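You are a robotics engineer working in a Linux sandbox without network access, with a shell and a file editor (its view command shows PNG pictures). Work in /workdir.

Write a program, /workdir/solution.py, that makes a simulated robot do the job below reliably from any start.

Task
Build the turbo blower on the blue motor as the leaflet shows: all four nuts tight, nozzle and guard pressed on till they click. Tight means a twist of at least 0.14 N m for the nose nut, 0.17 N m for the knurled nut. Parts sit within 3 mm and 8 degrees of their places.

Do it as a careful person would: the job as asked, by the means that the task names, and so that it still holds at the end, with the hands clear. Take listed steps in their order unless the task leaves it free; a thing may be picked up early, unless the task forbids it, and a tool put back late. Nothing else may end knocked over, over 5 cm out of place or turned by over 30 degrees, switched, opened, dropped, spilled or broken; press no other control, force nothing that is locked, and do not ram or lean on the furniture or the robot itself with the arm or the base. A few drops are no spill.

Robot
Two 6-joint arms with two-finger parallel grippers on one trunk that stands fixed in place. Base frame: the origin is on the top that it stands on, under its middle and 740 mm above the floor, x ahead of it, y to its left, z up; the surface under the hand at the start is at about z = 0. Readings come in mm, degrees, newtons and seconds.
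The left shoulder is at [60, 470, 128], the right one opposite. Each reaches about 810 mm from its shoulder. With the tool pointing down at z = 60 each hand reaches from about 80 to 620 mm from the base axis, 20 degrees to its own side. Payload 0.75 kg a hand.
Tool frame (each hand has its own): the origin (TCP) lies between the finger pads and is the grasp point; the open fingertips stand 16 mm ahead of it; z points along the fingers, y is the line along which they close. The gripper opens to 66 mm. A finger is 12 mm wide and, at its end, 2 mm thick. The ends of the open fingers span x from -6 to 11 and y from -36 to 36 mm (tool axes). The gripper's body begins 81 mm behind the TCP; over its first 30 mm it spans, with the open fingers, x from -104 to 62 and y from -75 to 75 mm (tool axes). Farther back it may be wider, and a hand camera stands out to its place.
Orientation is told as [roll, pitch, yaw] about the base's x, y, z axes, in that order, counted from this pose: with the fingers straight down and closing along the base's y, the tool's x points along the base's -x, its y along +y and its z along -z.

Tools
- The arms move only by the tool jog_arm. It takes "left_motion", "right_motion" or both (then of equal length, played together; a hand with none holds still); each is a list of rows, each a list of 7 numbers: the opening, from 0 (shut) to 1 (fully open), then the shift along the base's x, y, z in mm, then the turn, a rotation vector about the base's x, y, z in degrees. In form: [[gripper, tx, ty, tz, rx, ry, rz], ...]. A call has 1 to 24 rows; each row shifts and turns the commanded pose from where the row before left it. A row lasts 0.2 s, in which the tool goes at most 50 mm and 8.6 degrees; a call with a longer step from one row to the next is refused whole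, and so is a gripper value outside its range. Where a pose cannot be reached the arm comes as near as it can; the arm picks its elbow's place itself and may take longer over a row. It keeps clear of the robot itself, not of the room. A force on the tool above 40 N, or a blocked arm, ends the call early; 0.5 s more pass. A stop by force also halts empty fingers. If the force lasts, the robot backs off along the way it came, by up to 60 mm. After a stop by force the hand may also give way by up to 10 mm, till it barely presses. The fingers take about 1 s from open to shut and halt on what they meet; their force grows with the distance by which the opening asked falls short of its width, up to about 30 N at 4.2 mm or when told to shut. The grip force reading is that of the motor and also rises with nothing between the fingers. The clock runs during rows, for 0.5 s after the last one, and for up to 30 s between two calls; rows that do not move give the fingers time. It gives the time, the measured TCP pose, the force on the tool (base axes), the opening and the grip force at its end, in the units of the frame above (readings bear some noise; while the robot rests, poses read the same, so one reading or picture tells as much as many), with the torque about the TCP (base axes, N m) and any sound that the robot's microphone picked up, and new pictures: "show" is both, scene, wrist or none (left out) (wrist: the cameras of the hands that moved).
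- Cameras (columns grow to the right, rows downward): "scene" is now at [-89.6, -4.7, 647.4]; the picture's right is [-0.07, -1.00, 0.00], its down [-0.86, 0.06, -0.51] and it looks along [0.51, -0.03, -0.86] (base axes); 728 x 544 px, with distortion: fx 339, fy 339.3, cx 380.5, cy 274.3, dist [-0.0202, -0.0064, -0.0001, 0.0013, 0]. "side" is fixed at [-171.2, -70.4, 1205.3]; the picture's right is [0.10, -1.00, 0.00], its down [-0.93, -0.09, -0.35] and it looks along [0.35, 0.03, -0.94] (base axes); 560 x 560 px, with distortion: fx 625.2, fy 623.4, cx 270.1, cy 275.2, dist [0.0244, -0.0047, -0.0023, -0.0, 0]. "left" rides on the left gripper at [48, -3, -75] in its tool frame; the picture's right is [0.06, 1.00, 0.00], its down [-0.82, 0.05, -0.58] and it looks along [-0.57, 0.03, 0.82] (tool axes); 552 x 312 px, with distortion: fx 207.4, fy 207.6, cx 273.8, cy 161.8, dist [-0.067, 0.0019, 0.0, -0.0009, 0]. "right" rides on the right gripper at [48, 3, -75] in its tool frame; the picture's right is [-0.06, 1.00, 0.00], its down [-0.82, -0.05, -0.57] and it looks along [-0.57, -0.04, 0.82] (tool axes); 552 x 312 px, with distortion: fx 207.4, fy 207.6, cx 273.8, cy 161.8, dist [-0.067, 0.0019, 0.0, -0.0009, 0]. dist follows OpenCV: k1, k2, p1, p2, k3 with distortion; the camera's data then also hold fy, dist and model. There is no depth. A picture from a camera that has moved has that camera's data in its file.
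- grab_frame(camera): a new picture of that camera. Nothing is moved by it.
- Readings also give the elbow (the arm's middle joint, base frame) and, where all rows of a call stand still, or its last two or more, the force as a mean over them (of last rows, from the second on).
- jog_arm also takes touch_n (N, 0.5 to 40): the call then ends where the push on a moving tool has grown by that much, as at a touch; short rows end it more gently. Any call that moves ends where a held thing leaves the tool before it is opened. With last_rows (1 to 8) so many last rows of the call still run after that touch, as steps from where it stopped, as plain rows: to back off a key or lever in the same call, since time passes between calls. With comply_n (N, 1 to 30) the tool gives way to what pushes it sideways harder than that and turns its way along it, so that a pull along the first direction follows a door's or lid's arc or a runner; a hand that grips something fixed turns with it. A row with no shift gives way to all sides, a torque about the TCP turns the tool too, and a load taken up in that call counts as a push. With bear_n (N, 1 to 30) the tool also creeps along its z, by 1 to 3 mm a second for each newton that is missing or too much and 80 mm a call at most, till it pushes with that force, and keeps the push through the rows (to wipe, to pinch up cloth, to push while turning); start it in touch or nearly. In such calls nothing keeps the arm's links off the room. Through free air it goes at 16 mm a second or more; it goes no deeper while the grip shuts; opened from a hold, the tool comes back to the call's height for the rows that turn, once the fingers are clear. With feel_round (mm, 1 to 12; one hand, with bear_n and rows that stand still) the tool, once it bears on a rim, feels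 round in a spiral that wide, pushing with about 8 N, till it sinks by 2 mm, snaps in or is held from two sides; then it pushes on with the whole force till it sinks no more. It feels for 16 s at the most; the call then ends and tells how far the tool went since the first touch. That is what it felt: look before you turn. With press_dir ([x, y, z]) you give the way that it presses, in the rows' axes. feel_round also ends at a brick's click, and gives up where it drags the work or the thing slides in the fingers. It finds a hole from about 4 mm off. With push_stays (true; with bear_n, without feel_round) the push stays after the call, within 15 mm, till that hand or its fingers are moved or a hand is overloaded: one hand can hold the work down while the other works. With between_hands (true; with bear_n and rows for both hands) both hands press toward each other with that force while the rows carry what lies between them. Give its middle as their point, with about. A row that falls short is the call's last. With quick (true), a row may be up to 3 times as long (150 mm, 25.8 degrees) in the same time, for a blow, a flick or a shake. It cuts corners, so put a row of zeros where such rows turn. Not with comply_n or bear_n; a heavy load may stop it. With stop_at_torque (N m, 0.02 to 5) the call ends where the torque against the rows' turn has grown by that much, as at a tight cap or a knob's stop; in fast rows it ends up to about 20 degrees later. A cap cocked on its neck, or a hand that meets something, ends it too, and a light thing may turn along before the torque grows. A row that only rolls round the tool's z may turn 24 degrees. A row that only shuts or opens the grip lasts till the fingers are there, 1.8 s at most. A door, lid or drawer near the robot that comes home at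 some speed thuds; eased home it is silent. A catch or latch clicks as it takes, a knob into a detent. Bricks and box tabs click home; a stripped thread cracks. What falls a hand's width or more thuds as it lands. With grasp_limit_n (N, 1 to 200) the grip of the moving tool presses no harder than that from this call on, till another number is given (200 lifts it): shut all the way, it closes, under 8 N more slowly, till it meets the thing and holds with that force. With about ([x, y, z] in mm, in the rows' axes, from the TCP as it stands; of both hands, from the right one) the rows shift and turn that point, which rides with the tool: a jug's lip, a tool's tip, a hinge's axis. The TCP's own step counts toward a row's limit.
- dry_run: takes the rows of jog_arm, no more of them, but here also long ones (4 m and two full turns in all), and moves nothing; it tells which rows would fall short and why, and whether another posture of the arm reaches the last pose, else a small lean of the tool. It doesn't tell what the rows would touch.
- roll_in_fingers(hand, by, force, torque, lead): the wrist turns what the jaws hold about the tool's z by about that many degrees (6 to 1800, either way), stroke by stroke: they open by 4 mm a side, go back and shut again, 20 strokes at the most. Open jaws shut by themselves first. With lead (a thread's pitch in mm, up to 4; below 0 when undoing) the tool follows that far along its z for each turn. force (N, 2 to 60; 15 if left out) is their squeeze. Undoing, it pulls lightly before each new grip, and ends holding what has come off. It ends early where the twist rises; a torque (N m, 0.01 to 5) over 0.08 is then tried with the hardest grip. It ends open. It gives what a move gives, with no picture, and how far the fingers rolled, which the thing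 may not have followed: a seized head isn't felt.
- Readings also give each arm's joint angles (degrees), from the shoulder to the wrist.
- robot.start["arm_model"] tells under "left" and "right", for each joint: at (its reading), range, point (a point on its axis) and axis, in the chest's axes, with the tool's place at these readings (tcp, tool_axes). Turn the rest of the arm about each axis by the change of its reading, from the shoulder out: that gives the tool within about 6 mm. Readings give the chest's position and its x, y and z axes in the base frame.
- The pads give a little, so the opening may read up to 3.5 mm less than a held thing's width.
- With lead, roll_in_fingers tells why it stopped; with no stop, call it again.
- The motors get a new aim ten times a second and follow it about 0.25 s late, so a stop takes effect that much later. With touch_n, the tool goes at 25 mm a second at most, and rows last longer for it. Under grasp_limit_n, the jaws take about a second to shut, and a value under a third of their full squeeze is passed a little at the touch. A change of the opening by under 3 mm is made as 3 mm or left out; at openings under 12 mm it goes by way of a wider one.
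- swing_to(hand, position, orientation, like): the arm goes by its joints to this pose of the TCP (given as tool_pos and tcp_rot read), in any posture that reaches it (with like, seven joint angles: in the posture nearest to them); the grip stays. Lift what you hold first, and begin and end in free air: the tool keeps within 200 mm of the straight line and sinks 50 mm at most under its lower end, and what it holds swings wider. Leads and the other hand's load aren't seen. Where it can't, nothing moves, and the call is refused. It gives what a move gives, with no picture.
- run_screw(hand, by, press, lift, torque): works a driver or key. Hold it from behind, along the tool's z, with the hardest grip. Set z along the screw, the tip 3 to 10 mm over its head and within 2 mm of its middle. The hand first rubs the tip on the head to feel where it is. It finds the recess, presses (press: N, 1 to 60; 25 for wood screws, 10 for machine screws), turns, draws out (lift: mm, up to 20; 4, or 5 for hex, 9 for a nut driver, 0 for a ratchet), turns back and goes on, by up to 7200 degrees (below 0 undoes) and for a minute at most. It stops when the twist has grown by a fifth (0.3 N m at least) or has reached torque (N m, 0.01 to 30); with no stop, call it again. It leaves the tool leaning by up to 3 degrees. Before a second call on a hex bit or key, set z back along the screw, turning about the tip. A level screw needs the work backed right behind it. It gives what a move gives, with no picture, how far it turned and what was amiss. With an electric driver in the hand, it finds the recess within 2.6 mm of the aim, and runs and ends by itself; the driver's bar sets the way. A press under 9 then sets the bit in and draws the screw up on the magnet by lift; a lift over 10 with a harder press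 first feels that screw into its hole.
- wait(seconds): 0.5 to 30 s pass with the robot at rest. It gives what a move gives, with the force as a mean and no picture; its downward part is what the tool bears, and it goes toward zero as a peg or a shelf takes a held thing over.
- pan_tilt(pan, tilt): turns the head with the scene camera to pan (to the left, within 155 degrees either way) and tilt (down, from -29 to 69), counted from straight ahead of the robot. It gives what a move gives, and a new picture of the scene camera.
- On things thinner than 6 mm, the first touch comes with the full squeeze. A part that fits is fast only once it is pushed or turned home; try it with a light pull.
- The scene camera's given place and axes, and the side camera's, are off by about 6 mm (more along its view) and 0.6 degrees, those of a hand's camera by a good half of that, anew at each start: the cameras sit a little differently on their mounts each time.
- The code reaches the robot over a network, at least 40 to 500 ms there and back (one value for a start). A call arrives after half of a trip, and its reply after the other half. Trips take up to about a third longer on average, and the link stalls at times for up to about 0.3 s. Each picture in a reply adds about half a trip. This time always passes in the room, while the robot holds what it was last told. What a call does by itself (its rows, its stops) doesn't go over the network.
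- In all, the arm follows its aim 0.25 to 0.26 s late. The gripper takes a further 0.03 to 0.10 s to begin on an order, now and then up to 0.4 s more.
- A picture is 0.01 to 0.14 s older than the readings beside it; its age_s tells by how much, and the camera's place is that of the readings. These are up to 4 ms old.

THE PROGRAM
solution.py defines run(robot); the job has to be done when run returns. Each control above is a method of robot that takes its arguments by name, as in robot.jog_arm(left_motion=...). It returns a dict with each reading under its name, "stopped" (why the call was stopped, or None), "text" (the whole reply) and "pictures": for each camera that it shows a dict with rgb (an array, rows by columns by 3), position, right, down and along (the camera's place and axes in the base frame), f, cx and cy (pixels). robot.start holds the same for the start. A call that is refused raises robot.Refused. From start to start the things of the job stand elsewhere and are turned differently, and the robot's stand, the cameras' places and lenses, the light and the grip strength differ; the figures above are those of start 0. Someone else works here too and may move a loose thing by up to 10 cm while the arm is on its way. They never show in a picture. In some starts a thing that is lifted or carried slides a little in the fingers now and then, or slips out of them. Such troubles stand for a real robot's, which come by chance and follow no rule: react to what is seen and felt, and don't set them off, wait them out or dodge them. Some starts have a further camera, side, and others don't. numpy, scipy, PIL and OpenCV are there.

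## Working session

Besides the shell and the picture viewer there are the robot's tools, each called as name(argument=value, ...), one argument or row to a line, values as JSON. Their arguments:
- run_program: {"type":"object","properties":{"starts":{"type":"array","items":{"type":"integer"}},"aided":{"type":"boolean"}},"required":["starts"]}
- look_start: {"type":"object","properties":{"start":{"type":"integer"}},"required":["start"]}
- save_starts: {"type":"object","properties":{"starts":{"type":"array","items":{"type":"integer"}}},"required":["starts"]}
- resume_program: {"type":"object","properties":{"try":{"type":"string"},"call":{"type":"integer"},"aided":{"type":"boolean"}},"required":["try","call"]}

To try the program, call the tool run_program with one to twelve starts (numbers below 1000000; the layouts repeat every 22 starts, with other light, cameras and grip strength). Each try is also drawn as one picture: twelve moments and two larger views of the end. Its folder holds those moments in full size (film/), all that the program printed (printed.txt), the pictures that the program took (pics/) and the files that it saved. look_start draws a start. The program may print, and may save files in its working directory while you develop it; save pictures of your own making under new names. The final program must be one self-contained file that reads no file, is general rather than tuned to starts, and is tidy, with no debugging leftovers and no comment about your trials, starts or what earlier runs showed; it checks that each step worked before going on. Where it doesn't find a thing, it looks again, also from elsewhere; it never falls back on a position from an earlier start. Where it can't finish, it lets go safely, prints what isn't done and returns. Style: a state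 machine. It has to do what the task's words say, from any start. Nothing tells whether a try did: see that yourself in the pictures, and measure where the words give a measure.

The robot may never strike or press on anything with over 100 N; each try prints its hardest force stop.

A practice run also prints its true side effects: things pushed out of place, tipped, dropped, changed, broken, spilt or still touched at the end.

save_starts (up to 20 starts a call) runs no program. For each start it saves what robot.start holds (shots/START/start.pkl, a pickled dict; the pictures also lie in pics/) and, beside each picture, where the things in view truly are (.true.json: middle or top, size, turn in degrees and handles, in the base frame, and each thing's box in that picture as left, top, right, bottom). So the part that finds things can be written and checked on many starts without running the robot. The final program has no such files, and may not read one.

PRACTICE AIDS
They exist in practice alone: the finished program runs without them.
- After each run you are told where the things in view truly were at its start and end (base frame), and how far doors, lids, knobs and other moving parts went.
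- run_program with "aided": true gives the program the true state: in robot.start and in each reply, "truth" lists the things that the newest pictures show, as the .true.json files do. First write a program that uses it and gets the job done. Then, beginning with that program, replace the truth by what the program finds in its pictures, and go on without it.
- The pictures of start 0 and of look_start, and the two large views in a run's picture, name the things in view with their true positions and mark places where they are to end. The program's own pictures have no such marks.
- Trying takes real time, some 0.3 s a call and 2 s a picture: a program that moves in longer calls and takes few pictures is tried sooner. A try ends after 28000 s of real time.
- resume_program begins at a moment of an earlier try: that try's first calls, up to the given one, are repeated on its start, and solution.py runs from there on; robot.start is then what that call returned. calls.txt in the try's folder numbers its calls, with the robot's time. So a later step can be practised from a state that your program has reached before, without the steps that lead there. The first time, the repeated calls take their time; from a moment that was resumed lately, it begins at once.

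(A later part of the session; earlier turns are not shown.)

```bash
cd /workdir; cat src/a_geom.py src/d_parts.py src/e_arm.py
```

```text
import collections
import contextlib
import copy
import enum
import itertools

import cv2
import numpy as np
from scipy.spatial.transform import Rotation


# ---------------------------------------------------------------- geometry (mm and degrees)

UP = np.array([0.0, 0.0, 1.0])
DOWN = np.diag([-1.0, 1.0, -1.0])  # the tool's axes with the fingers straight down


def turn(vector):
    return cv2.Rodrigues(np.radians(np.asarray(vector, float)))[0]


def turn_vector(rotation):
    return np.degrees(Rotation.from_matrix(rotation[:3, :3]).as_rotvec())


def rx(angle):
    return turn([angle, 0, 0])


def ry(angle):
    return turn([0, angle, 0])


def rz(angle):
    return turn([0, 0, angle])


def pose(rotation=None, position=(0, 0, 0)):
    frame = np.eye(4)
    frame[:3, 3] = position
    if rotation is not None:
        frame[:3, :3] = rotation
    return frame


def shift(x=0.0, y=0.0, z=0.0):
    return pose(None, (x, y, z))


def twist(six):
    return pose(turn(six[3:]), six[:3])


def untwist(frame):
    return np.r_[frame[:3, 3], turn_vector(frame)]


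def inv(frame):
    return pose(frame[:3, :3].T, -frame[:3, 3] @ frame[:3, :3])


def carry(frame, points):
    return np.asarray(points, float) @ frame[:3, :3].T + frame[:3, 3]


def norm(vectors):
    return np.linalg.norm(vectors, axis=-1)


def unit(vectors):
    return vectors / np.maximum(norm(vectors), 1e-9)[..., None]


def wrap(angle):
    return (angle + 180) % 360 - 180


def bearing_of(vector):
    return np.degrees(np.arctan2(vector[1], vector[0]))


def angle_between(a, b):
    return np.degrees(np.arccos(np.clip(unit(a) @ unit(b), -1, 1)))


def spokes(angles):
    angles = np.radians(angles)
    return np.stack([np.cos(angles), np.sin(angles), np.zeros_like(angles)], -1)


def least_squares(residuals, start, rounds=4, step=1e-3):
    """Gauss-Newton on residuals that are already scaled by their deviations."""
    x = np.array(start, float)
    for _ in range(rounds):
        r = residuals(x)
        slope = np.array([residuals(x + step * e) - r for e in np.eye(len(x))]).T / step
        x -= np.linalg.lstsq(slope, r, rcond=None)[0]
    return x
# ---------------------------------------------------------------- the motor and its parts

PLATE_HEIGHT, PLATE_RADIUS, RECESS_RADIUS = 82.5, 92.8, 31.8
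SHAFT_STEP, SHAFT_TOP, STUD_TOP, SLOT_DEPTH = 3.2, 72.5, 53.0, 6.5  # over and under the plate's top
CASING_SEAT, LUG_TOP, INLET_TOP = 1.5, 38.0, 70.0
STUD_ANGLES = (35, 140, -75)
STUDS = [shift(*80 * spokes(angle)) for angle in STUD_ANGLES]
SLOTS = [pose(rz(13 + i * 360 / 7)) @ pose(rz(60), (52, 0, 0)) for i in range(7)]
SLOT_EDGES = Edges.join([outline_edges(wedge(15.3, 1.85, 4.9, 3, 12), DARK).moved(slot) for slot in SLOTS])
PLATE = Drawing(Edges.join([SLOT_EDGES, Edges.circle(PLATE_RADIUS, 0, GREY, 4), Edges.circle(RECESS_RADIUS, 0, ANY, 3)]))

UPRIGHT, LYING = np.eye(3), ry(90)
LOOSE, GENTLE, FIRM = 4, 14, 200  # limits of the grip's force


def drum(radius, bottom, top, top_radius=None):
    ring = spokes(np.linspace(0, 360, 12 if radius < 15 else 24, endpoint=False))
    return np.concatenate([radius * ring + bottom * UP, (top_radius or radius) * ring + top * UP])


def block(x, y, z):
    return np.array([(a, b, c) for a in x for b in y for c in z], float)


class Kind:
    """A sort of part, with its origin in the middle of its underside.
    hulls: convex pieces of it; the fingers close on the first, where it is `width` wide, at the height `tips`.
    rests: the ways it can lie on the bench. Either end of a reversible part may be its top."""

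    def __init__(self, name, paint, shape, hulls, width, tips, rests=(UPRIGHT,), reversible=False, round_=True, squeeze=FIRM):
        self.name, self.paint, self.shape, self.hulls = name, paint, shape, hulls
        self.width, self.tips, self.rests, self.reversible, self.round = width, tips, rests, reversible, round_
        self.squeeze = squeeze
        self.points = np.concatenate(hulls)
        self.height, self.radius = self.points[:, 2].max(), norm(self.points[:, :2]).max()
        self.middle = 0.5 * self.height * UP

    def resting(self, rotation, x=0.0, y=0.0):
        """The pose in which it lies on the bench, so turned, with its middle over x, y."""
        middle = rotation @ self.middle
        return pose(rotation, (x - middle[0], y - middle[1], -(self.points @ rotation[2]).min()))


def tube(radius, bore, height, cue, bottom=0.0):
    return Turned([(bore, bottom), (radius, bottom), (radius, height), (bore, height)],
                  [(radius, height, ANY), (radius, bottom, cue), (bore, height, DARK), (bore, bottom, DARK)], [(1, cue)])


def casing_shape():
    body = Turned([(24.6, 21), (69.9, 0), (69.9, 20.6), (58, 42), (28, 42), (28, INLET_TOP), (24.6, INLET_TOP)],
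                  [(28, INLET_TOP, ANY), (24.6, INLET_TOP, DARK), (69.9, 20.6, GREY, True)], step=2.5)
    lug = Turned([(4.5, 0), (10, 0), (10, LUG_TOP), (4.5, LUG_TOP)], [(10, LUG_TOP, ANY), (4.5, LUG_TOP, DARK)])
    return Group([(body, np.eye(4))] + [(lug, stud) for stud in STUDS])


def nose_shape():
    dome = [(9.7 * np.cos(a), 11.5 + 14.9 * np.sin(a)) for a in np.radians([25, 50, 70, 90])]
    return Turned([(3.5, 0), (9.95, 0), (9.95, 12.5)] + dome + [(0, 12), (3.5, 12)], [(9.95, 0, ORANGE, True), (3.5, 0, DARK)],
                  [(i, ORANGE) for i in range(1, 6)], 1.2)


VANE_SHAPE, SEATED_VANE_SHAPE = (Prism(wedge(15, 1.55, 4.3, 3, 12.2), bottom, 23.6, ORANGE) for bottom in (0, SLOT_DEPTH + 2))

BEARING = Kind("foil bearing", Paint.BRASS, tube(13, 6.4, 22, BRASS), [drum(13, 0, 22)], 26, 14,
               (UPRIGHT, LYING), reversible=True, squeeze=GENTLE)
COLLAR = Kind("thrust collar", Paint.BLACK,
              Turned([(6.4, 0), (18, 0), (18, 5.2), (10.9, 5.2), (10.9, 15.6), (6.4, 15.6)],
                     [(18, 0, DARK), (18, 5.2, ANY), (10.9, 15.6, ANY), (10.9, 5.2, ANY), (6.4, 15.6, DARK)], [(1, DARK)]),
              [drum(11, 5, 15.6), drum(18, 0, 5.2)], 22, 8.5)
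VANE = Kind("diffuser vane", Paint.ORANGE, VANE_SHAPE, [np.concatenate([VANE_SHAPE.low, VANE_SHAPE.high])], 8, 12,
            (UPRIGHT, ry(-6) @ rx(90)), reversible=True, round_=False)
IMPELLER = Kind("impeller", Paint.SILVER,
                Turned([(3.7, 0), (36.2, 0), (36.2, 4.4), (7, 20), (7, 44.6), (3.7, 44.6)],
                       [(36.2, 4.4, GREY), (3.7, 44.6, DARK), (7, 44.6, ANY)]),
                [drum(7, 30, 44.6), drum(36.2, 0, 5), drum(36, 5, 32, 22)], 14, 36.5)
SLEEVE = Kind("spacer sleeve", Paint.SILVER, tube(8, 3.65, 14.6, ANY), [drum(8, 0, 14.6)], 16, 6.5,
              (UPRIGHT, LYING), reversible=True)
NOSE_NUT = Kind("nose nut", Paint.RED, nose_shape(), [np.concatenate([drum(10, 0, 15), drum(7.5, 21, 26.3, 2)])], 20, 6.5,
                (UPRIGHT, LYING))
CASING = Kind("scroll casing", Paint.SILVER, casing_shape(),
              [drum(28, 42, INLET_TOP), drum(70, 0, 21), drum(66, 21, 44, 54), block((-88, 5), (-66, -41), (22, 48))]
              + [carry(stud, drum(10, 0, LUG_TOP)) for stud in STUDS], 56, 49, round_=False)
KNURLED_NUT = Kind("knurled nut", Paint.BRASS, tube(11.75, 4.05, 17.7, BRASS, 4.8), [drum(11.8, 4.8, 17.7), drum(8, 0, 4.8)],
                   23.5, 9.5, (UPRIGHT, LYING))
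NOZZLE = Kind("nozzle", Paint.BLACK,
              Turned([(21.6, 0), (24, 0), (24, 9.5), (28.1, 9.5), (29.7, 35), (26.7, 35)],
                     [(29.7, 35, DARK, True), (26.7, 35, DARK), (28.1, 9.5, DARK, True), (21.6, 0.3, ANY)]),
              [drum(28, 9, 35, 29.7), drum(24, 0, 9)], 58, 22)
GUARD = Kind("guard", Paint.YELLOW,
             Turned([(0, 0), (33, 0), (33, 9), (7.5, 9), (7.5, 23.6), (0, 23.6)],
                    [(33, 0, BRASS), (33, 9, BRASS, True), (7.5, 23.6, ANY)], [(1, BRASS)]),
             [drum(7.5, 9, 23.6), drum(33, 0, 9)], 15, 13)
KINDS = [BEARING, COLLAR, VANE, IMPELLER, SLEEVE, NOSE_NUT, CASING, KNURLED_NUT, NOZZLE, GUARD]


class Thing:
    """A part somewhere in the base frame, resting on a level. clarity: how well it was seen, in pixels a millimetre."""

    def __init__(self, kind, frame, level=0.0):
        self.kind, self.pose, self.level = kind, frame, level
        self.clarity, self.moves, self.failed_grips = 0.0, 0, []

    @property
    def middle(self):
        return carry(self.pose, self.kind.middle)

    @property
    def hulls(self):
        return [carry(self.pose, hull) for hull in self.kind.hulls]

    @property
    def upright(self):
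        return self.pose[2, 2] > 0.9

    @property
    def flat(self):
        return self.kind is VANE and not self.upright


# ---------------------------------------------------------------- an arm

SHOULDERS = {"left": np.array([60.0, 470.0, 128.0]), "right": np.array([60.0, -470.0, 128.0])}
MIRROR = {"left": np.array([-1, 1, 1, -1, 1, -1]), "right": np.ones(6)}
UPPER_ARM, FOREARM, HAND = np.array([60.0, 0.0, 300.0]), 300.0, 199.7
JOINT_LOW, JOINT_HIGH = np.array([-120, -85, 25, -120, 15, -166]), np.array([120, 66, 166, 120, 117, 166])
FRICTION = np.array([0.15, 1.0, 0.4, 0.12, 0.2, 0.18])  # degrees by which each joint trails its aim
TURNAROUND = np.array([0.05, 0.1, 0.15, 0.1, 0.1, 0.1])  # travel over which that allowance changes sides
SAG = np.array([0, 2.55, 1.1, 0, 0, 0])  # degrees for each metre of lever
STIFFNESS = np.array([4.5, 4.5, 10, 1, 1, 1])  # N m for each degree off the aim
FULL_OPENING = 66.0
FINGERTIPS = np.array([3, 0, 14.0])  # in the tool's frame
FINGER_LINES = np.array([(8.51, 0.11, 16), (-1.64, -0.08, 16), (-18.31, 4.56, -30), (13.21, 13.67, -10.32)])


def about(axis, angles):
    return Rotation.from_rotvec(np.multiply.outer(angles, np.eye(3)[axis]), degrees=True).as_matrix()


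def chain(side, joints):
    """The elbow, the wrist and the tool's pose at these joint angles (one set or many)."""
    q = np.moveaxis(joints * MIRROR[side], -1, 0)
    upper = about(2, q[0]) @ about(1, q[1])
    fore = upper @ about(1, q[2])
    tool = np.zeros((*fore.shape[:-2], 4, 4))
    tool[..., :3, :3] = fore @ about(2, q[3]) @ about(1, q[4]) @ about(2, q[5])
    elbow = SHOULDERS[side] + upper @ UPPER_ARM
    wrist = elbow + FOREARM * fore[..., 2]
    tool[..., :3, 3], tool[..., 3, 3] = wrist + HAND * tool[..., :3, 2], 1
    return elbow, wrist, tool


def forward(side, joints):
    return chain(side, joints)[2]


def inverse(side, tool):
    """Joint angles with the elbow up; for a pose that is too far, those of the stretched arm."""
    wrist = tool[..., :3, 3] - HAND * tool[..., :3, 2] - SHOULDERS[side]
    upper, crank = norm(UPPER_ARM), np.arctan2(UPPER_ARM[0], UPPER_ARM[2])
    bend = np.arccos(np.clip((norm(wrist) ** 2 - upper ** 2 - FOREARM ** 2) / (2 * upper * FOREARM), -1, 1))
    waist = np.degrees(np.arctan2(wrist[..., 1], wrist[..., 0]))
    shoulder = np.degrees(np.arctan2(norm(wrist[..., :2]), wrist[..., 2]) - crank
                          - np.arctan2(FOREARM * np.sin(bend), upper + FOREARM * np.cos(bend)))
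    elbow = np.degrees(bend + crank)
    m = np.swapaxes(about(2, waist) @ about(1, shoulder + elbow), -1, -2) @ tool[..., :3, :3]
    hand = np.degrees([np.arctan2(m[..., 1, 2], m[..., 0, 2]), np.arccos(np.clip(m[..., 2, 2], -1, 1)),
                       np.arctan2(m[..., 2, 1], -m[..., 2, 0])])
    return np.stack([waist, shoulder, elbow, *hand], -1) * MIRROR[side]


def finger_edges(width):
    """The outline of both fingers as the hand's camera sees it, in the tool's frame."""
    parts = []
    for flip in (np.array([1, 1, 1]), np.array([1, -1, 1])):
        near, far, far_root, near_root = (FINGER_LINES + (0, width / 2, 0)) * flip
        parts += [Edges.line(far, far + 0.75 * (far_root - far), (-1, -1, 0) * flip, DARK, 1.5),
                  Edges.line(near, near_root, flip, DARK, 1.8), Edges.line(near, far, (0, -1, 1) * flip, DARK, 2.0)]
    return Edges.join(parts)


def finger_hulls(width):
    near, far, far_root, near_root = FINGER_LINES + (0, width / 2, 0)
    corners = np.array([near, far, far + 1.9 * (far_root - far), near + 2.4 * (near_root - near),
                        (30, width / 2 + 28, -50), (-30, width / 2 + 28, -70)])
    return [corners, corners * (1, -1, 1)]


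class Halted(Exception):
    """A move ended early."""


class Arm:
    """One arm. Poses are true ones: the readings, corrected by the joints' zero errors once those are known."""

    def __init__(self, robot, side):
        self.robot, self.side = robot, side
        self.offsets = np.zeros(6)
        self.lean, self.trim = np.zeros(6), np.zeros(6)
        self.snapped = False
        self.read(robot.start)
        self.nominal_mount = inv(self.reading) @ View(robot.start["pictures"][side]).pose
        self.mount = self.nominal_mount
        self.opening = FULL_OPENING
        self.squeeze = None
        self.aim, self.goal, self.aim_known = self.reading, self.joints, False
        self.first_view = self.view(robot.start)

    def read(self, reply):
        roll, pitch, yaw = reply[self.side + "_tcp_rot"]
        self.reading = pose(rz(yaw) @ ry(pitch) @ rx(roll) @ DOWN, reply[self.side + "_tool_pos"])
        self.joints = inverse(self.side, self.reading)
        self.width = reply[self.side + "_gripper_width"]
        self.reply = reply
        self.snapped |= "snap" in str(reply.get("heard")) or "click" in str(reply.get("heard"))

    @property
    def tool(self):
        return self.tool_at(self.joints)

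    @property
    def aimed(self):
        """The pose that the arm was last sent to."""
        return self.tool_at(self.goal - self.trim)

    @property
    def hulls(self):
        elbow, wrist, tool = chain(self.side, self.joints + self.offsets)
        cube = block(*[(-42, 42)] * 3)
        hand = carry(tool, np.concatenate([block((-20, 20), (-50, 50), (20,)), block((-115, 65), (-82, 82), (-70, -135))]))
        return [np.concatenate(ends) for ends in ((cube + SHOULDERS[self.side], cube + elbow), (cube + elbow, cube + wrist),
                                                  (cube + wrist, hand))]

    def tool_at(self, joints):
        return forward(self.side, joints + self.offsets)

    def solve(self, tools):
        return inverse(self.side, tools) - self.offsets

    def strain(self, tools):
        """How awkward each pose is for the arm: 0 for an easy one, infinite for one that it cannot take."""
        joints = self.solve(tools)
        room = np.minimum(joints - JOINT_LOW, JOINT_HIGH - joints)
        room[..., 2] = np.minimum(room[..., 2], joints[..., 2] + self.offsets[2] - JOINT_LOW[2])
        near_limit = np.clip(1 - room / (10, 8, 22, 40, 12, 16), 0, 1)
        return np.where((room > 0).all(-1), near_limit ** 2 @ (1, 1, 2, 1, 1, 1), np.inf)

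    def aim_for(self, joints):
        """The pose to command so that the soft joints come to rest at these angles, coming from the last goal."""
        self.lean = np.clip(self.lean + (joints - self.goal) / TURNAROUND, -1, 1)
        self.goal = joints
        elbow, _, tool = chain(self.side, joints)
        reach = [norm((point - SHOULDERS[self.side])[:2]) for point in (tool[:3, 3], elbow)]
        levers = np.array([0, reach[0], reach[0] - np.sign(joints[1] + 11.3) * reach[1], 0, 0, 0]) / 1000
        return forward(self.side, joints + FRICTION * self.lean - SAG * levers)

    def row(self, step=np.zeros(6)):
        return [float(np.clip((self.opening + 0.8) / 67.3, 0, 1)) if 0 < self.opening < 65 else float(self.opening > 0),
                *map(float, step)]

    def send(self, rows, look=False, **options):
        """Play rows; if they end early or the robot moves the aim itself, start afresh from the measured pose."""
        if self.squeeze:
            options["grasp_limit_n"], self.squeeze = self.squeeze, None
        while rows:
            now, rows = rows[:24], rows[24:]
            self.read(self.robot.jog_arm(**{self.side + "_motion": now}, **options,
                                         show="wrist" if look and not rows else "none"))
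            reason = self.reply["stopped"] or ("out of reach" if "out of reach" in self.reply["text"] else None)
            if reason or "bear_n" in options:
                self.forget_aim()
            if reason and "feel_round" not in options:
                raise Halted(reason)
        return self.view(self.reply) if look else None

    def forget_aim(self):
        self.aim, self.goal, self.aim_known = self.reading, self.joints, False
        self.lean, self.trim = np.zeros(6), np.zeros(6)

    def fix_aim(self):
        """In free air, give the arm an absolute aim, so that it is known again."""
        self.aim = self.aim_for(self.joints)
        yaw, pitch, roll = Rotation.from_matrix(self.aim[:3, :3] @ DOWN).as_euler("ZYX", degrees=True)
        self.read(self.robot.swing_to(hand=self.side, position=self.aim[:3, 3].tolist(),
                                      orientation=[float(roll), float(pitch), float(yaw)],
                                      like=list(self.reply[self.side + "_joint angles"])))
        self.aim_known = True

    def follow(self, path, rest=1, openings=None, **options):
        """Go through these joint angles, one to a row."""
        rows = []
        for joints, self.opening in zip(path, [self.opening] * len(path) if openings is None else openings):
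            aim = self.aim_for(joints)
            step = np.r_[aim[:3, 3] - self.aim[:3, 3], turn_vector(aim[:3, :3] @ self.aim[:3, :3].T)]
            count = int(max(norm(step[:3]) / 49, norm(step[3:]) / 8.5)) + 1
            rows += [self.row(step / count)] * count
            self.aim = aim
        return self.send(rows + [self.row()] * rest, **options)

    def slide(self, stops, pace=12.0, **options):
        """Go straight to a pose nearby, or through several, by pace mm a row, keeping the trim that settle has found."""
        tools = [self.aimed]
        for stop in np.reshape(stops, (-1, 4, 4)):
            start, step = tools[-1], untwist(inv(tools[-1]) @ stop)
            count = int(max(norm(step[:3]) / pace, norm(step[3:]) / 5)) + 1
            tools += [start @ twist(step * (i + 1) / count) for i in range(count)]
        return self.follow(self.solve(np.array(tools[1:])) + self.trim, **options)

    def settle(self, tool, point, across, along=1.0, tries=6):
        """Nudge the arm till a point of the tool's frame is where that pose puts it, across and along the vertical."""
        for attempt in range(tries + 1):
            miss = carry(tool, point) - carry(self.tool, point)
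            askew = norm(turn_vector(inv(self.tool) @ tool)) > 0.9
            if (norm(miss[:2]) < across and abs(miss[2]) < along and not askew) or attempt == tries:
                return miss
            if attempt and norm(miss) > 9:
                raise Halted("the %s arm does not come to its aim" % self.side)
            miss[2] *= abs(miss[2]) > 0.7 * along
            change = self.solve(tool if askew else shift(*miss) @ self.tool) - self.joints
            self.trim = self.trim + change
            self.follow([self.goal + change])

    def push(self, tool, point, force):
        """Aim so far beyond a pose in touch that the soft joints keep to it while a point of the tool pushes down."""
        joints = self.solve(tool) + self.trim
        heights = placed(self.tool_at(joints + 0.01 * np.eye(7, 6)), point[None])[:, 0, 2] / 1000
        torques = -force * (heights[:6] - heights[6]) / np.radians(0.01)
        self.follow(np.linspace(self.goal, joints + torques / STIFFNESS, 3)[1:], rest=4)

    def relax(self):
        """Aim at the place where the arm is, so that it does not creep on."""
        if self.lean[:5].any() or self.trim.any():
            self.goal, self.lean, self.trim = self.joints, np.zeros(6), np.zeros(6)
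            self.follow([self.joints], rest=0)

    def roll(self, angle, pace=23.0, **options):
        """Turn the last joint alone, about the tool's z."""
        count = int(abs(angle) / pace) + 1
        rows = [self.row(np.r_[0, 0, 0, self.aim[:3, 2] * angle / count])] * count
        self.aim = self.aim @ pose(rz(angle))
        self.goal = self.goal + np.eye(6)[5] * angle * MIRROR[self.side]
        return self.send(rows + [self.row()], **options)

    @property
    def rolled(self):
        return self.goal[5] * MIRROR[self.side][5]

    @property
    def twist(self):
        """The torque that works against a roll about the tool's z."""
        return float(-self.reading[:3, 2] @ self.reply[self.side + "_torque"])

    def grip(self, opening, squeeze=None, **options):
        if not self.aim_known:
            self.fix_aim()
        self.opening, self.squeeze = opening, squeeze
        return self.send([self.row()] * 3, **options)

    def view(self, reply):
        view = View(reply["pictures"][self.side])
        view.joints = inverse(self.side, view.pose @ inv(self.nominal_mount))
        view.tool = self.tool_at(view.joints)
        view.pose = view.tool @ self.mount
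        view.covered = view.cover([carry(view.tool, hull) for hull in finger_hulls(self.width)], 3)
        return view

    def look(self):
        return self.send([self.row()], look=True)
```

```bash
cd /workdir; cat src/f_room.py src/g_cal.py
```

```text
# ---------------------------------------------------------------- the room and the ways through it

def solid(points):
    """The upright cylinder or box round these points: x, y, the way of a side, half sides, radius, bottom, top."""
    flat = points[:, :2].astype(np.float32)
    middle, sides, angle = cv2.minAreaRect(flat)
    centre, radius = cv2.minEnclosingCircle(flat)
    heights = points[:, 2].min(), points[:, 2].max()
    if np.pi * radius ** 2 < sides[0] * sides[1]:
        return [*centre, 1, 0, 0, 0, radius, *heights]
    return [*middle, *spokes(angle)[:2], sides[0] / 2, sides[1] / 2, 0, *heights]


def distances(solids, points):
    """From each point to each solid; negative inside."""
    x, y, cos, sin, half_x, half_y, radius, bottom, top = solids.T.astype(np.float32)
    points = points.astype(np.float32)[..., None]
    dx, dy = points[..., 0, :] - x, points[..., 1, :] - y
    a, b = np.abs(dx * cos + dy * sin) - half_x, np.abs(dy * cos - dx * sin) - half_y
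    flat = np.hypot(np.maximum(a, 0), np.maximum(b, 0)) + np.minimum(np.maximum(a, b), 0) - radius
    rise = np.maximum(bottom - points[..., 2, :], points[..., 2, :] - top)
    return np.hypot(np.maximum(flat, 0), np.maximum(rise, 0)) + np.minimum(np.maximum(flat, rise), 0)


def hand_balls(opening):
    """Balls (x, y, z, radius) that fill the hand, in the tool's frame."""
    finger = [((0, 3.5, 7), 1.2, 14.5, 1.6), ((-2, 3, 8), 3.3, 8, 2.7), ((-3.5, 7), 5.8, 0, 4.4), ((-6, 7), 8.5, -10, 6.3),
              ((-11, 7), 12, -22, 8.5), ((-16, 9), 15.5, -36, 10), ((-19, 0, 17), 17, -50, 11.5), ((-12, 8), 17, -64, 12)]
    balls = [(x, side * (opening / 2 + y), z, radius) for xs, y, z, radius in finger for x in xs for side in (-1, 1)]
    balls += [(x, y, -87, 17) for x in (-13, 13) for y in (-62, -41, -20, 0, 20, 41, 62)]
    balls += [(48, 0, -79, 12), (33, 0, -82, 6), (-88, -10, -110, 25), (-88, 10, -110, 25), (-50, 0, -118, 14),
              (0, 0, -120, 35), (0, 0, -160, 38), (0, 0, -200, 38)]
    return np.array(balls, float)


def load_balls(kind, hold):
    """Points all over a held part, as balls without a radius."""
    points = np.concatenate([np.concatenate([hull, hull[::2] - (hull[::2] - hull.mean(0)) * (0.55, 0.55, 0)])
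                             for hull in kind.hulls])
    return np.c_[carry(hold, points), np.zeros(len(points))]


def placed(frames, balls):
    return np.einsum("...ij,nj->...ni", frames[..., :3, :3], balls[:, :3]) + frames[..., None, :3, 3]


def gaps(solids, frames, balls):
    """For each pose of these balls, the least room that they have; the fingers' ends may come close to the bench."""
    centres = placed(frames, balls)
    gap = (centres[..., 2] - balls[:, 3] + 7 * (balls[:, 3] < 5)).min(-1)
    if centres.size and len(solids):
        low, high = centres.reshape(-1, 3).min(0), centres.reshape(-1, 3).max(0)
        near = solids[distances(solids, (low + high) / 2) < norm(high - low) / 2 + 50]
        if len(near):
            gap = np.minimum(gap, (distances(near, centres).min(-1) - balls[:, 3]).min(-1))
    return gap


TRUNK_HULLS = [drum(34, z, z + 100) - (0.2 * z + 10, 0, 0) for z in range(0, 700, 100)]
ROBOT_HULLS = [drum(56, 0, 30), *TRUNK_HULLS[:2]] + [
    hull + (*shoulder[:2], 0) for shoulder in SHOULDERS.values()
    for hull in (drum(110, 0, 22), drum(68, 0, 170), block((-200, 0), (-62, 62), (0, 80)))]
MOTOR_HULLS = [drum(PLATE_RADIUS + 0.5, -13, 0), drum(64, -PLATE_HEIGHT, -13),
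               block((-86, 86), (-86, 86), (-PLATE_HEIGHT, 12 - PLATE_HEIGHT))]
SPIKE_HULLS = [drum(4, 0, SHAFT_TOP)] + [carry(stud, drum(4.5, 0, STUD_TOP)) for stud in STUDS]


RACK_HULL = block((-23, 23), (-126, 126), (0, 10))
LEAFLET_HULL = np.concatenate([block((x,), (-214, 214), (z,)) for x, z in ((0, 0), (134, 270), (196, 0))])
LEAFLET_STAIRS = [block((134 * low / 270, 196), (-214, 214), (0, low + 30)) for low in range(0, 270, 30)]


class Room:
    """What is known to stand on the bench."""

    def __init__(self):
        self.motor = self.rack = self.leaflet = None
        self.loose, self.built = [], []

    def screens(self):
        """What hides the bench and has no loose part in front of it."""
        return ([carry(self.motor, MOTOR_HULLS[0]), carry(self.leaflet, LEAFLET_HULL)]
                + [hull for thing in self.built for hull in thing.hulls])

    def fixtures(self):
        return ROBOT_HULLS + [carry(self.motor, hull) for hull in MOTOR_HULLS + SPIKE_HULLS] + [carry(self.rack, RACK_HULL)]

    def solids(self, without=None):
        hulls = self.fixtures() + TRUNK_HULLS[2:] + [carry(self.leaflet, hull) for hull in LEAFLET_STAIRS]
        hulls += self.all_hulls(without)
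        if without and without.level:
            hulls[len(ROBOT_HULLS)] -= 7 * UP  # the fingers' ends may come close to the plate for a part that lies on it
        return np.array([solid(hull) for hull in hulls])

    def all_hulls(self, without=None):
        return [hull for thing in self.loose + self.built if thing is not without for hull in thing.hulls]


def sight_gaps(solids, points, eyes):
    """How widely the lines of sight from points to eyes pass the solids."""
    ways = eyes - points
    lengths = np.minimum(np.array([12, 26, 42, 60, 80, 105, 135]), norm(ways)[..., None])
    return distances(solids, points[..., None, :] + unit(ways)[..., None, :] * lengths[..., None]).min((-1, -2))


class Blocked(Exception):
    """There is no way to do what was planned."""


def raised(arm, joints, level, aside=(0, 0)):
    """The same posture with the tool at this level or above, drawn in if the arm would be stretched."""
    tool = arm.tool_at(joints)
    if tool[2, 3] >= level and not any(aside):
        return joints
    tool = shift(*aside, max(level - tool[2, 3], 0)) @ tool
    wrist = tool[:3, 3] - HAND * tool[:3, 2] - SHOULDERS[arm.side]
    excess = norm(wrist[:2]) - np.sqrt(max(595 ** 2 - wrist[2] ** 2, 1))
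    return np.clip(arm.solve(shift(*-max(excess, 0) * unit(wrist[:2])) @ tool), JOINT_LOW, JOINT_HIGH)


def spaced(arm, corners, pace):
    """Joint angles along straight lines through the corners, one set to a row, starting and ending gently."""
    fine = np.concatenate([np.linspace(a, b, 24) for a, b in zip(corners, corners[1:])])
    tools = arm.tool_at(fine)
    turns = np.degrees(Rotation.from_matrix(tools[1:, :3, :3] @ np.swapaxes(tools[:-1, :3, :3], 1, 2)).magnitude())
    steps = np.maximum(norm(np.diff(tools[:, :3, 3], axis=0)), np.maximum(5.4 * turns, 4 * np.abs(np.diff(fine, axis=0)).max(1)))
    way = np.r_[0, np.cumsum(steps + 1e-6)]
    marks = [0.0]
    while marks[-1] < way[-1]:
        marks.append(marks[-1] + min(pace, 14 + 0.8 * marks[-1], 8 + 0.4 * (way[-1] - marks[-1])))
    return np.stack([np.interp(np.array(marks) * way[-1] / marks[-1], way, angles) for angles in fine.T], 1)


def ways(arm, start, goal):
    """The corners of ways between two postures: up, across and down at rising levels, and then roundabout ones."""
    for level in (0, 70, 110, 150, 190, 230, 270, 320):
        yield [start, raised(arm, start, level), raised(arm, goal, level), goal]
    random = np.random.default_rng(0)
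    for spread in np.linspace(25, 90, 50):
        level, aside = random.uniform(160, 320), random.normal(0, spread, (2, 2)) * random.choice((0, 1, 1), (2, 1))
        yield [start, raised(arm, start, level, aside[0]), raised(arm, goal, level, aside[1]), goal]


def route(arm, solids, goal, balls, margin, pace):
    """The first way to these joint angles that keeps the margin, or near its ends as much of it as there is."""
    best, most = None, -np.inf
    for number, corners in enumerate(ways(arm, arm.goal - arm.trim, goal)):
        elbow, wrist, tools = chain(arm.side, spaced(arm, corners, 12) + arm.offsets)
        forearm = elbow + (wrist - elbow) * np.linspace(0.1, 0.9, 5)[:, None, None]
        gap = np.minimum(gaps(solids, tools, balls), distances(solids, forearm).min((0, 2)) - 36)
        from_ends = [norm(tools[:, :3, 3] - tools[end, :3, 3]) for end in (0, -1)]
        needed = np.minimum(margin, np.minimum(gap[0] + 0.1 * from_ends[0], gap[-1] + 0.1 * from_ends[1]) - 3)
        spare = (gap - needed).min()
        if spare > most and (spare >= 0 or gap.min() > min(gap[0], gap[-1], 6) - 2):
            best, most = corners, spare
        if most >= (0 if number < 7 else -5):
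            break
    if best is None:
        raise Blocked("no clear way for the %s arm" % arm.side)
    return spaced(arm, best, pace)[1:]
# ---------------------------------------------------------------- finding the motor, and the arms' errors by it

def grid_of(half, step):
    marks = np.arange(-(half // step), half // step + 1) * step
    return np.stack([*np.meshgrid(marks, marks), np.zeros((len(marks),) * 2)], -1).reshape(-1, 3)


def shifted(frame, offsets):
    frames = np.repeat(frame[None], len(offsets), 0)
    frames[:, :3, 3] += offsets
    return frames


def find_plate(view, guess, half, depths=(0,)):
    """The motor's slotted plate within so many mm of a guess: first its rim, then its slots, then both together."""
    frames = shifted(guess, np.concatenate([grid_of(half, 3) + depth * UP for depth in depths]))
    scores = edge_scores(view, Edges.circle(PLATE_RADIUS, 0, GREY, 14), frames)
    best = Fit(guess)
    for _ in range(4):
        rim = frames[scores.argmax()]
        scores[norm(frames[:, :3, 3] - rim[:3, 3]) < 9] = -1
        turned = np.concatenate([shifted(rim @ pose(rz(yaw)), grid_of(6, 2)) for yaw in range(-24, 25, 2)])
        start = turned[edge_scores(view, SLOT_EDGES[::3], turned).argmax()]
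        fit = fit_shape(view, PLATE, start, PLATE_SPREAD, (6, 6, 5, 4, 3, 2, 1.5, 1.5))
        best = max(best, fit, key=lambda f: f.share)
        if best.share > 0.85:
            break
    return best


PLATE_SPREAD = np.array([8, 8, 12, 4, 4, 4])
MOUNT_SPREAD = np.array([3, 3, 3, 0.4, 0.4, 0.4])
ARM_SPREAD = np.r_[np.full(6, 2.0), MOUNT_SPREAD]


def weighting(information, spread, floor):
    """The matrix that scales a pose's error by how well a fit has told it."""
    covariance = np.linalg.inv(information + 0.01 * np.eye(6)) * np.outer(spread, spread) + np.diag(np.square(floor))
    return np.linalg.cholesky(np.linalg.inv(covariance)).T


def leaning(random, count, yaw, lean):
    """So many chance poses of the tool, turned and leaning from straight down by up to these angles."""
    yaw, pitch, roll = random.uniform(-1, 1, (3, count)) * np.reshape((yaw, 1.4 * lean, lean), (3, 1))
    tools = np.tile(np.eye(4), (count, 1, 1))
    tools[:, :3, :3] = about(2, yaw) @ about(1, pitch) @ about(0, roll) @ DOWN
    return tools


def looking_at(arm, solids, targets, reaches, strain, room):
    """Easy poses of the tool, with so much room round the hand, in each of which its camera has a target in sight."""
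    random, size = np.random.default_rng(0), len(targets)
    yaw, pitch, roll = random.uniform((-150, -50, -35), (150, 65, 35), (size, 3)).T
    tools = np.tile(np.eye(4), (size, 1, 1))
    tools[:, :3, :3] = about(2, yaw) @ about(1, pitch) @ about(0, roll) @ DOWN
    sight = np.c_[random.uniform((-0.7, -0.45), (0.7, -0.2), (size, 2)), np.ones(size)]
    spot = carry(arm.mount, unit(sight) * random.uniform(*reaches, (size, 1)))
    tools[:, :3, 3] = targets - np.einsum("nij,nj->ni", tools[:, :3, :3], spot)
    tools = tools[arm.strain(tools) < strain]
    return tools[gaps(solids, tools, hand_balls(FULL_OPENING)) > room]


class Calibration:
    """The joints' zero errors, the cameras' seats and the motor's place, from views of the plate and the fingers."""

    def __init__(self, arms, room):
        self.arms, self.room = arms, room
        self.first_guess = untwist(room.motor)[[0, 1, 5]]
        self.unknowns = np.zeros(27)  # per arm six joints and six for the camera, then the motor's x, y and yaw
        self.plates, self.fingers = [], []

    def unpack(self, unknowns, arm):
        own = unknowns[12 * self.arms.index(arm):][:12] * ARM_SPREAD
        x, y, yaw = self.first_guess + unknowns[24:] * (8, 8, 2)
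        return own[:6], arm.nominal_mount @ twist(own[6:]), pose(rz(yaw), (x, y, PLATE_HEIGHT))

    def plate_errors(self, unknowns, arm, joints, seen):
        offsets, mount, motor = self.unpack(unknowns, arm)
        errors = inv(motor) @ forward(arm.side, joints + offsets) @ mount @ seen
        return np.c_[errors[:, :3, 3], Rotation.from_matrix(errors[:, :3, :3]).as_rotvec(degrees=True)]

    def residuals(self, unknowns):
        parts = [unknowns]
        for arm in self.arms:
            own = [entry[1:] for entry in self.plates if entry[0] is arm]
            if own:
                joints, seen, weights = map(np.array, zip(*own))
                parts.append(np.einsum("nij,nj->ni", weights, self.plate_errors(unknowns, arm, joints, seen)).ravel())
        for arm, seat, weight in self.fingers:
            parts.append(weight @ untwist(inv(self.unpack(unknowns, arm)[1]) @ seat))
        return np.concatenate(parts)

    def solve(self):
        self.unknowns = least_squares(self.residuals, self.unknowns, 3)
        for arm in self.arms:
            arm.offsets, arm.mount, self.room.motor = self.unpack(self.unknowns, arm)

    def count(self, arm):
        return sum(entry[0] is arm for entry in self.plates)

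    def add_plate(self, arm, view):
        fit = find_plate(view, self.room.motor, *((18,) if self.count(arm) > 2 else (66, (-24, -12, 0, 12, 24))))
        if fit.share > 0.7 and fit.count > 90:
            weight = weighting(fit.information, PLATE_SPREAD, (0.15, 0.15, 0.15, 0.06, 0.06, 0.04))
            self.plates.append((arm, view.joints, inv(view.pose) @ fit.pose, weight))
            self.solve()

    def add_fingers(self, arm, views):
        """In the mean of several pictures only the fingers are sharp, and they show where the camera sits."""
        view = copy.copy(views[0])
        view.colour, view.pose = np.mean([v.colour for v in views], 0), np.eye(4)
        fingers = Drawing(finger_edges(arm.width).moved(inv(arm.mount)))
        fit = fit_shape(view, fingers, np.eye(4), MOUNT_SPREAD, (8, 7, 6, 5, 4, 3, 2, 1.5), covered=0 * view.covered)
        if fit.share > 0.6:
            weight = weighting(fit.information, MOUNT_SPREAD, (0.12, 0.12, 0.12, 0.01, 0.01, 0.01))
            self.fingers.append((arm, arm.mount @ inv(fit.pose), weight))
            self.solve()

    def viewpoints(self, arm, count):
        """Postures that see the whole plate and tell the most, the first of them from well above it."""
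        tools = looking_at(arm, self.room.solids(), np.tile(self.room.motor[:3, 3], (6000, 1)), (170, 380), 0.5, 45)
        seen = np.linalg.inv(tools @ arm.mount) @ self.room.motor
        eyes = np.linalg.inv(seen)[:, :3, 3]
        lens = arm.first_view
        keep = (lens.shows(lens.lens(placed(seen, PLATE.fixed.points[::5]))).mean(1) > 0.72) & (unit(eyes)[:, 2] > 0.7)
        keep &= tools[:, 1, 3] * np.sign(SHOULDERS[arm.side][1]) > -150
        joints, seen, height = arm.solve(tools[keep]), seen[keep], tools[keep, 2, 3]
        distance, steep = norm(eyes[keep]), unit(eyes[keep])[:, 2]
        slopes = np.stack([self.plate_errors(self.unknowns + 1e-3 * e, arm, joints, seen) for e in np.eye(27)], -1) / 1e-3
        slopes /= np.outer(0.5 + (distance / 250) ** 2 / 2, (0.2, 0.2, 0.3, 0.12, 0.12, 0.06))[..., None]
        chosen, information = [], np.eye(27)
        for turn_number in range(count):
            gain = np.linalg.slogdet(information + np.swapaxes(slopes, 1, 2) @ slopes)[1]
            gain[chosen] = 0
            chosen.append((gain if turn_number else steep + np.minimum(height, 290) / 300).argmax())
            information = information + slopes[chosen[-1]].T @ slopes[chosen[-1]]
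        tour = chosen[:1]
        while len(tour) < count:
            tour.append(min(set(chosen) - set(tour), key=lambda i: norm(joints[i] - joints[tour[-1]])))
        return arm.tool_at(joints[tour])
```

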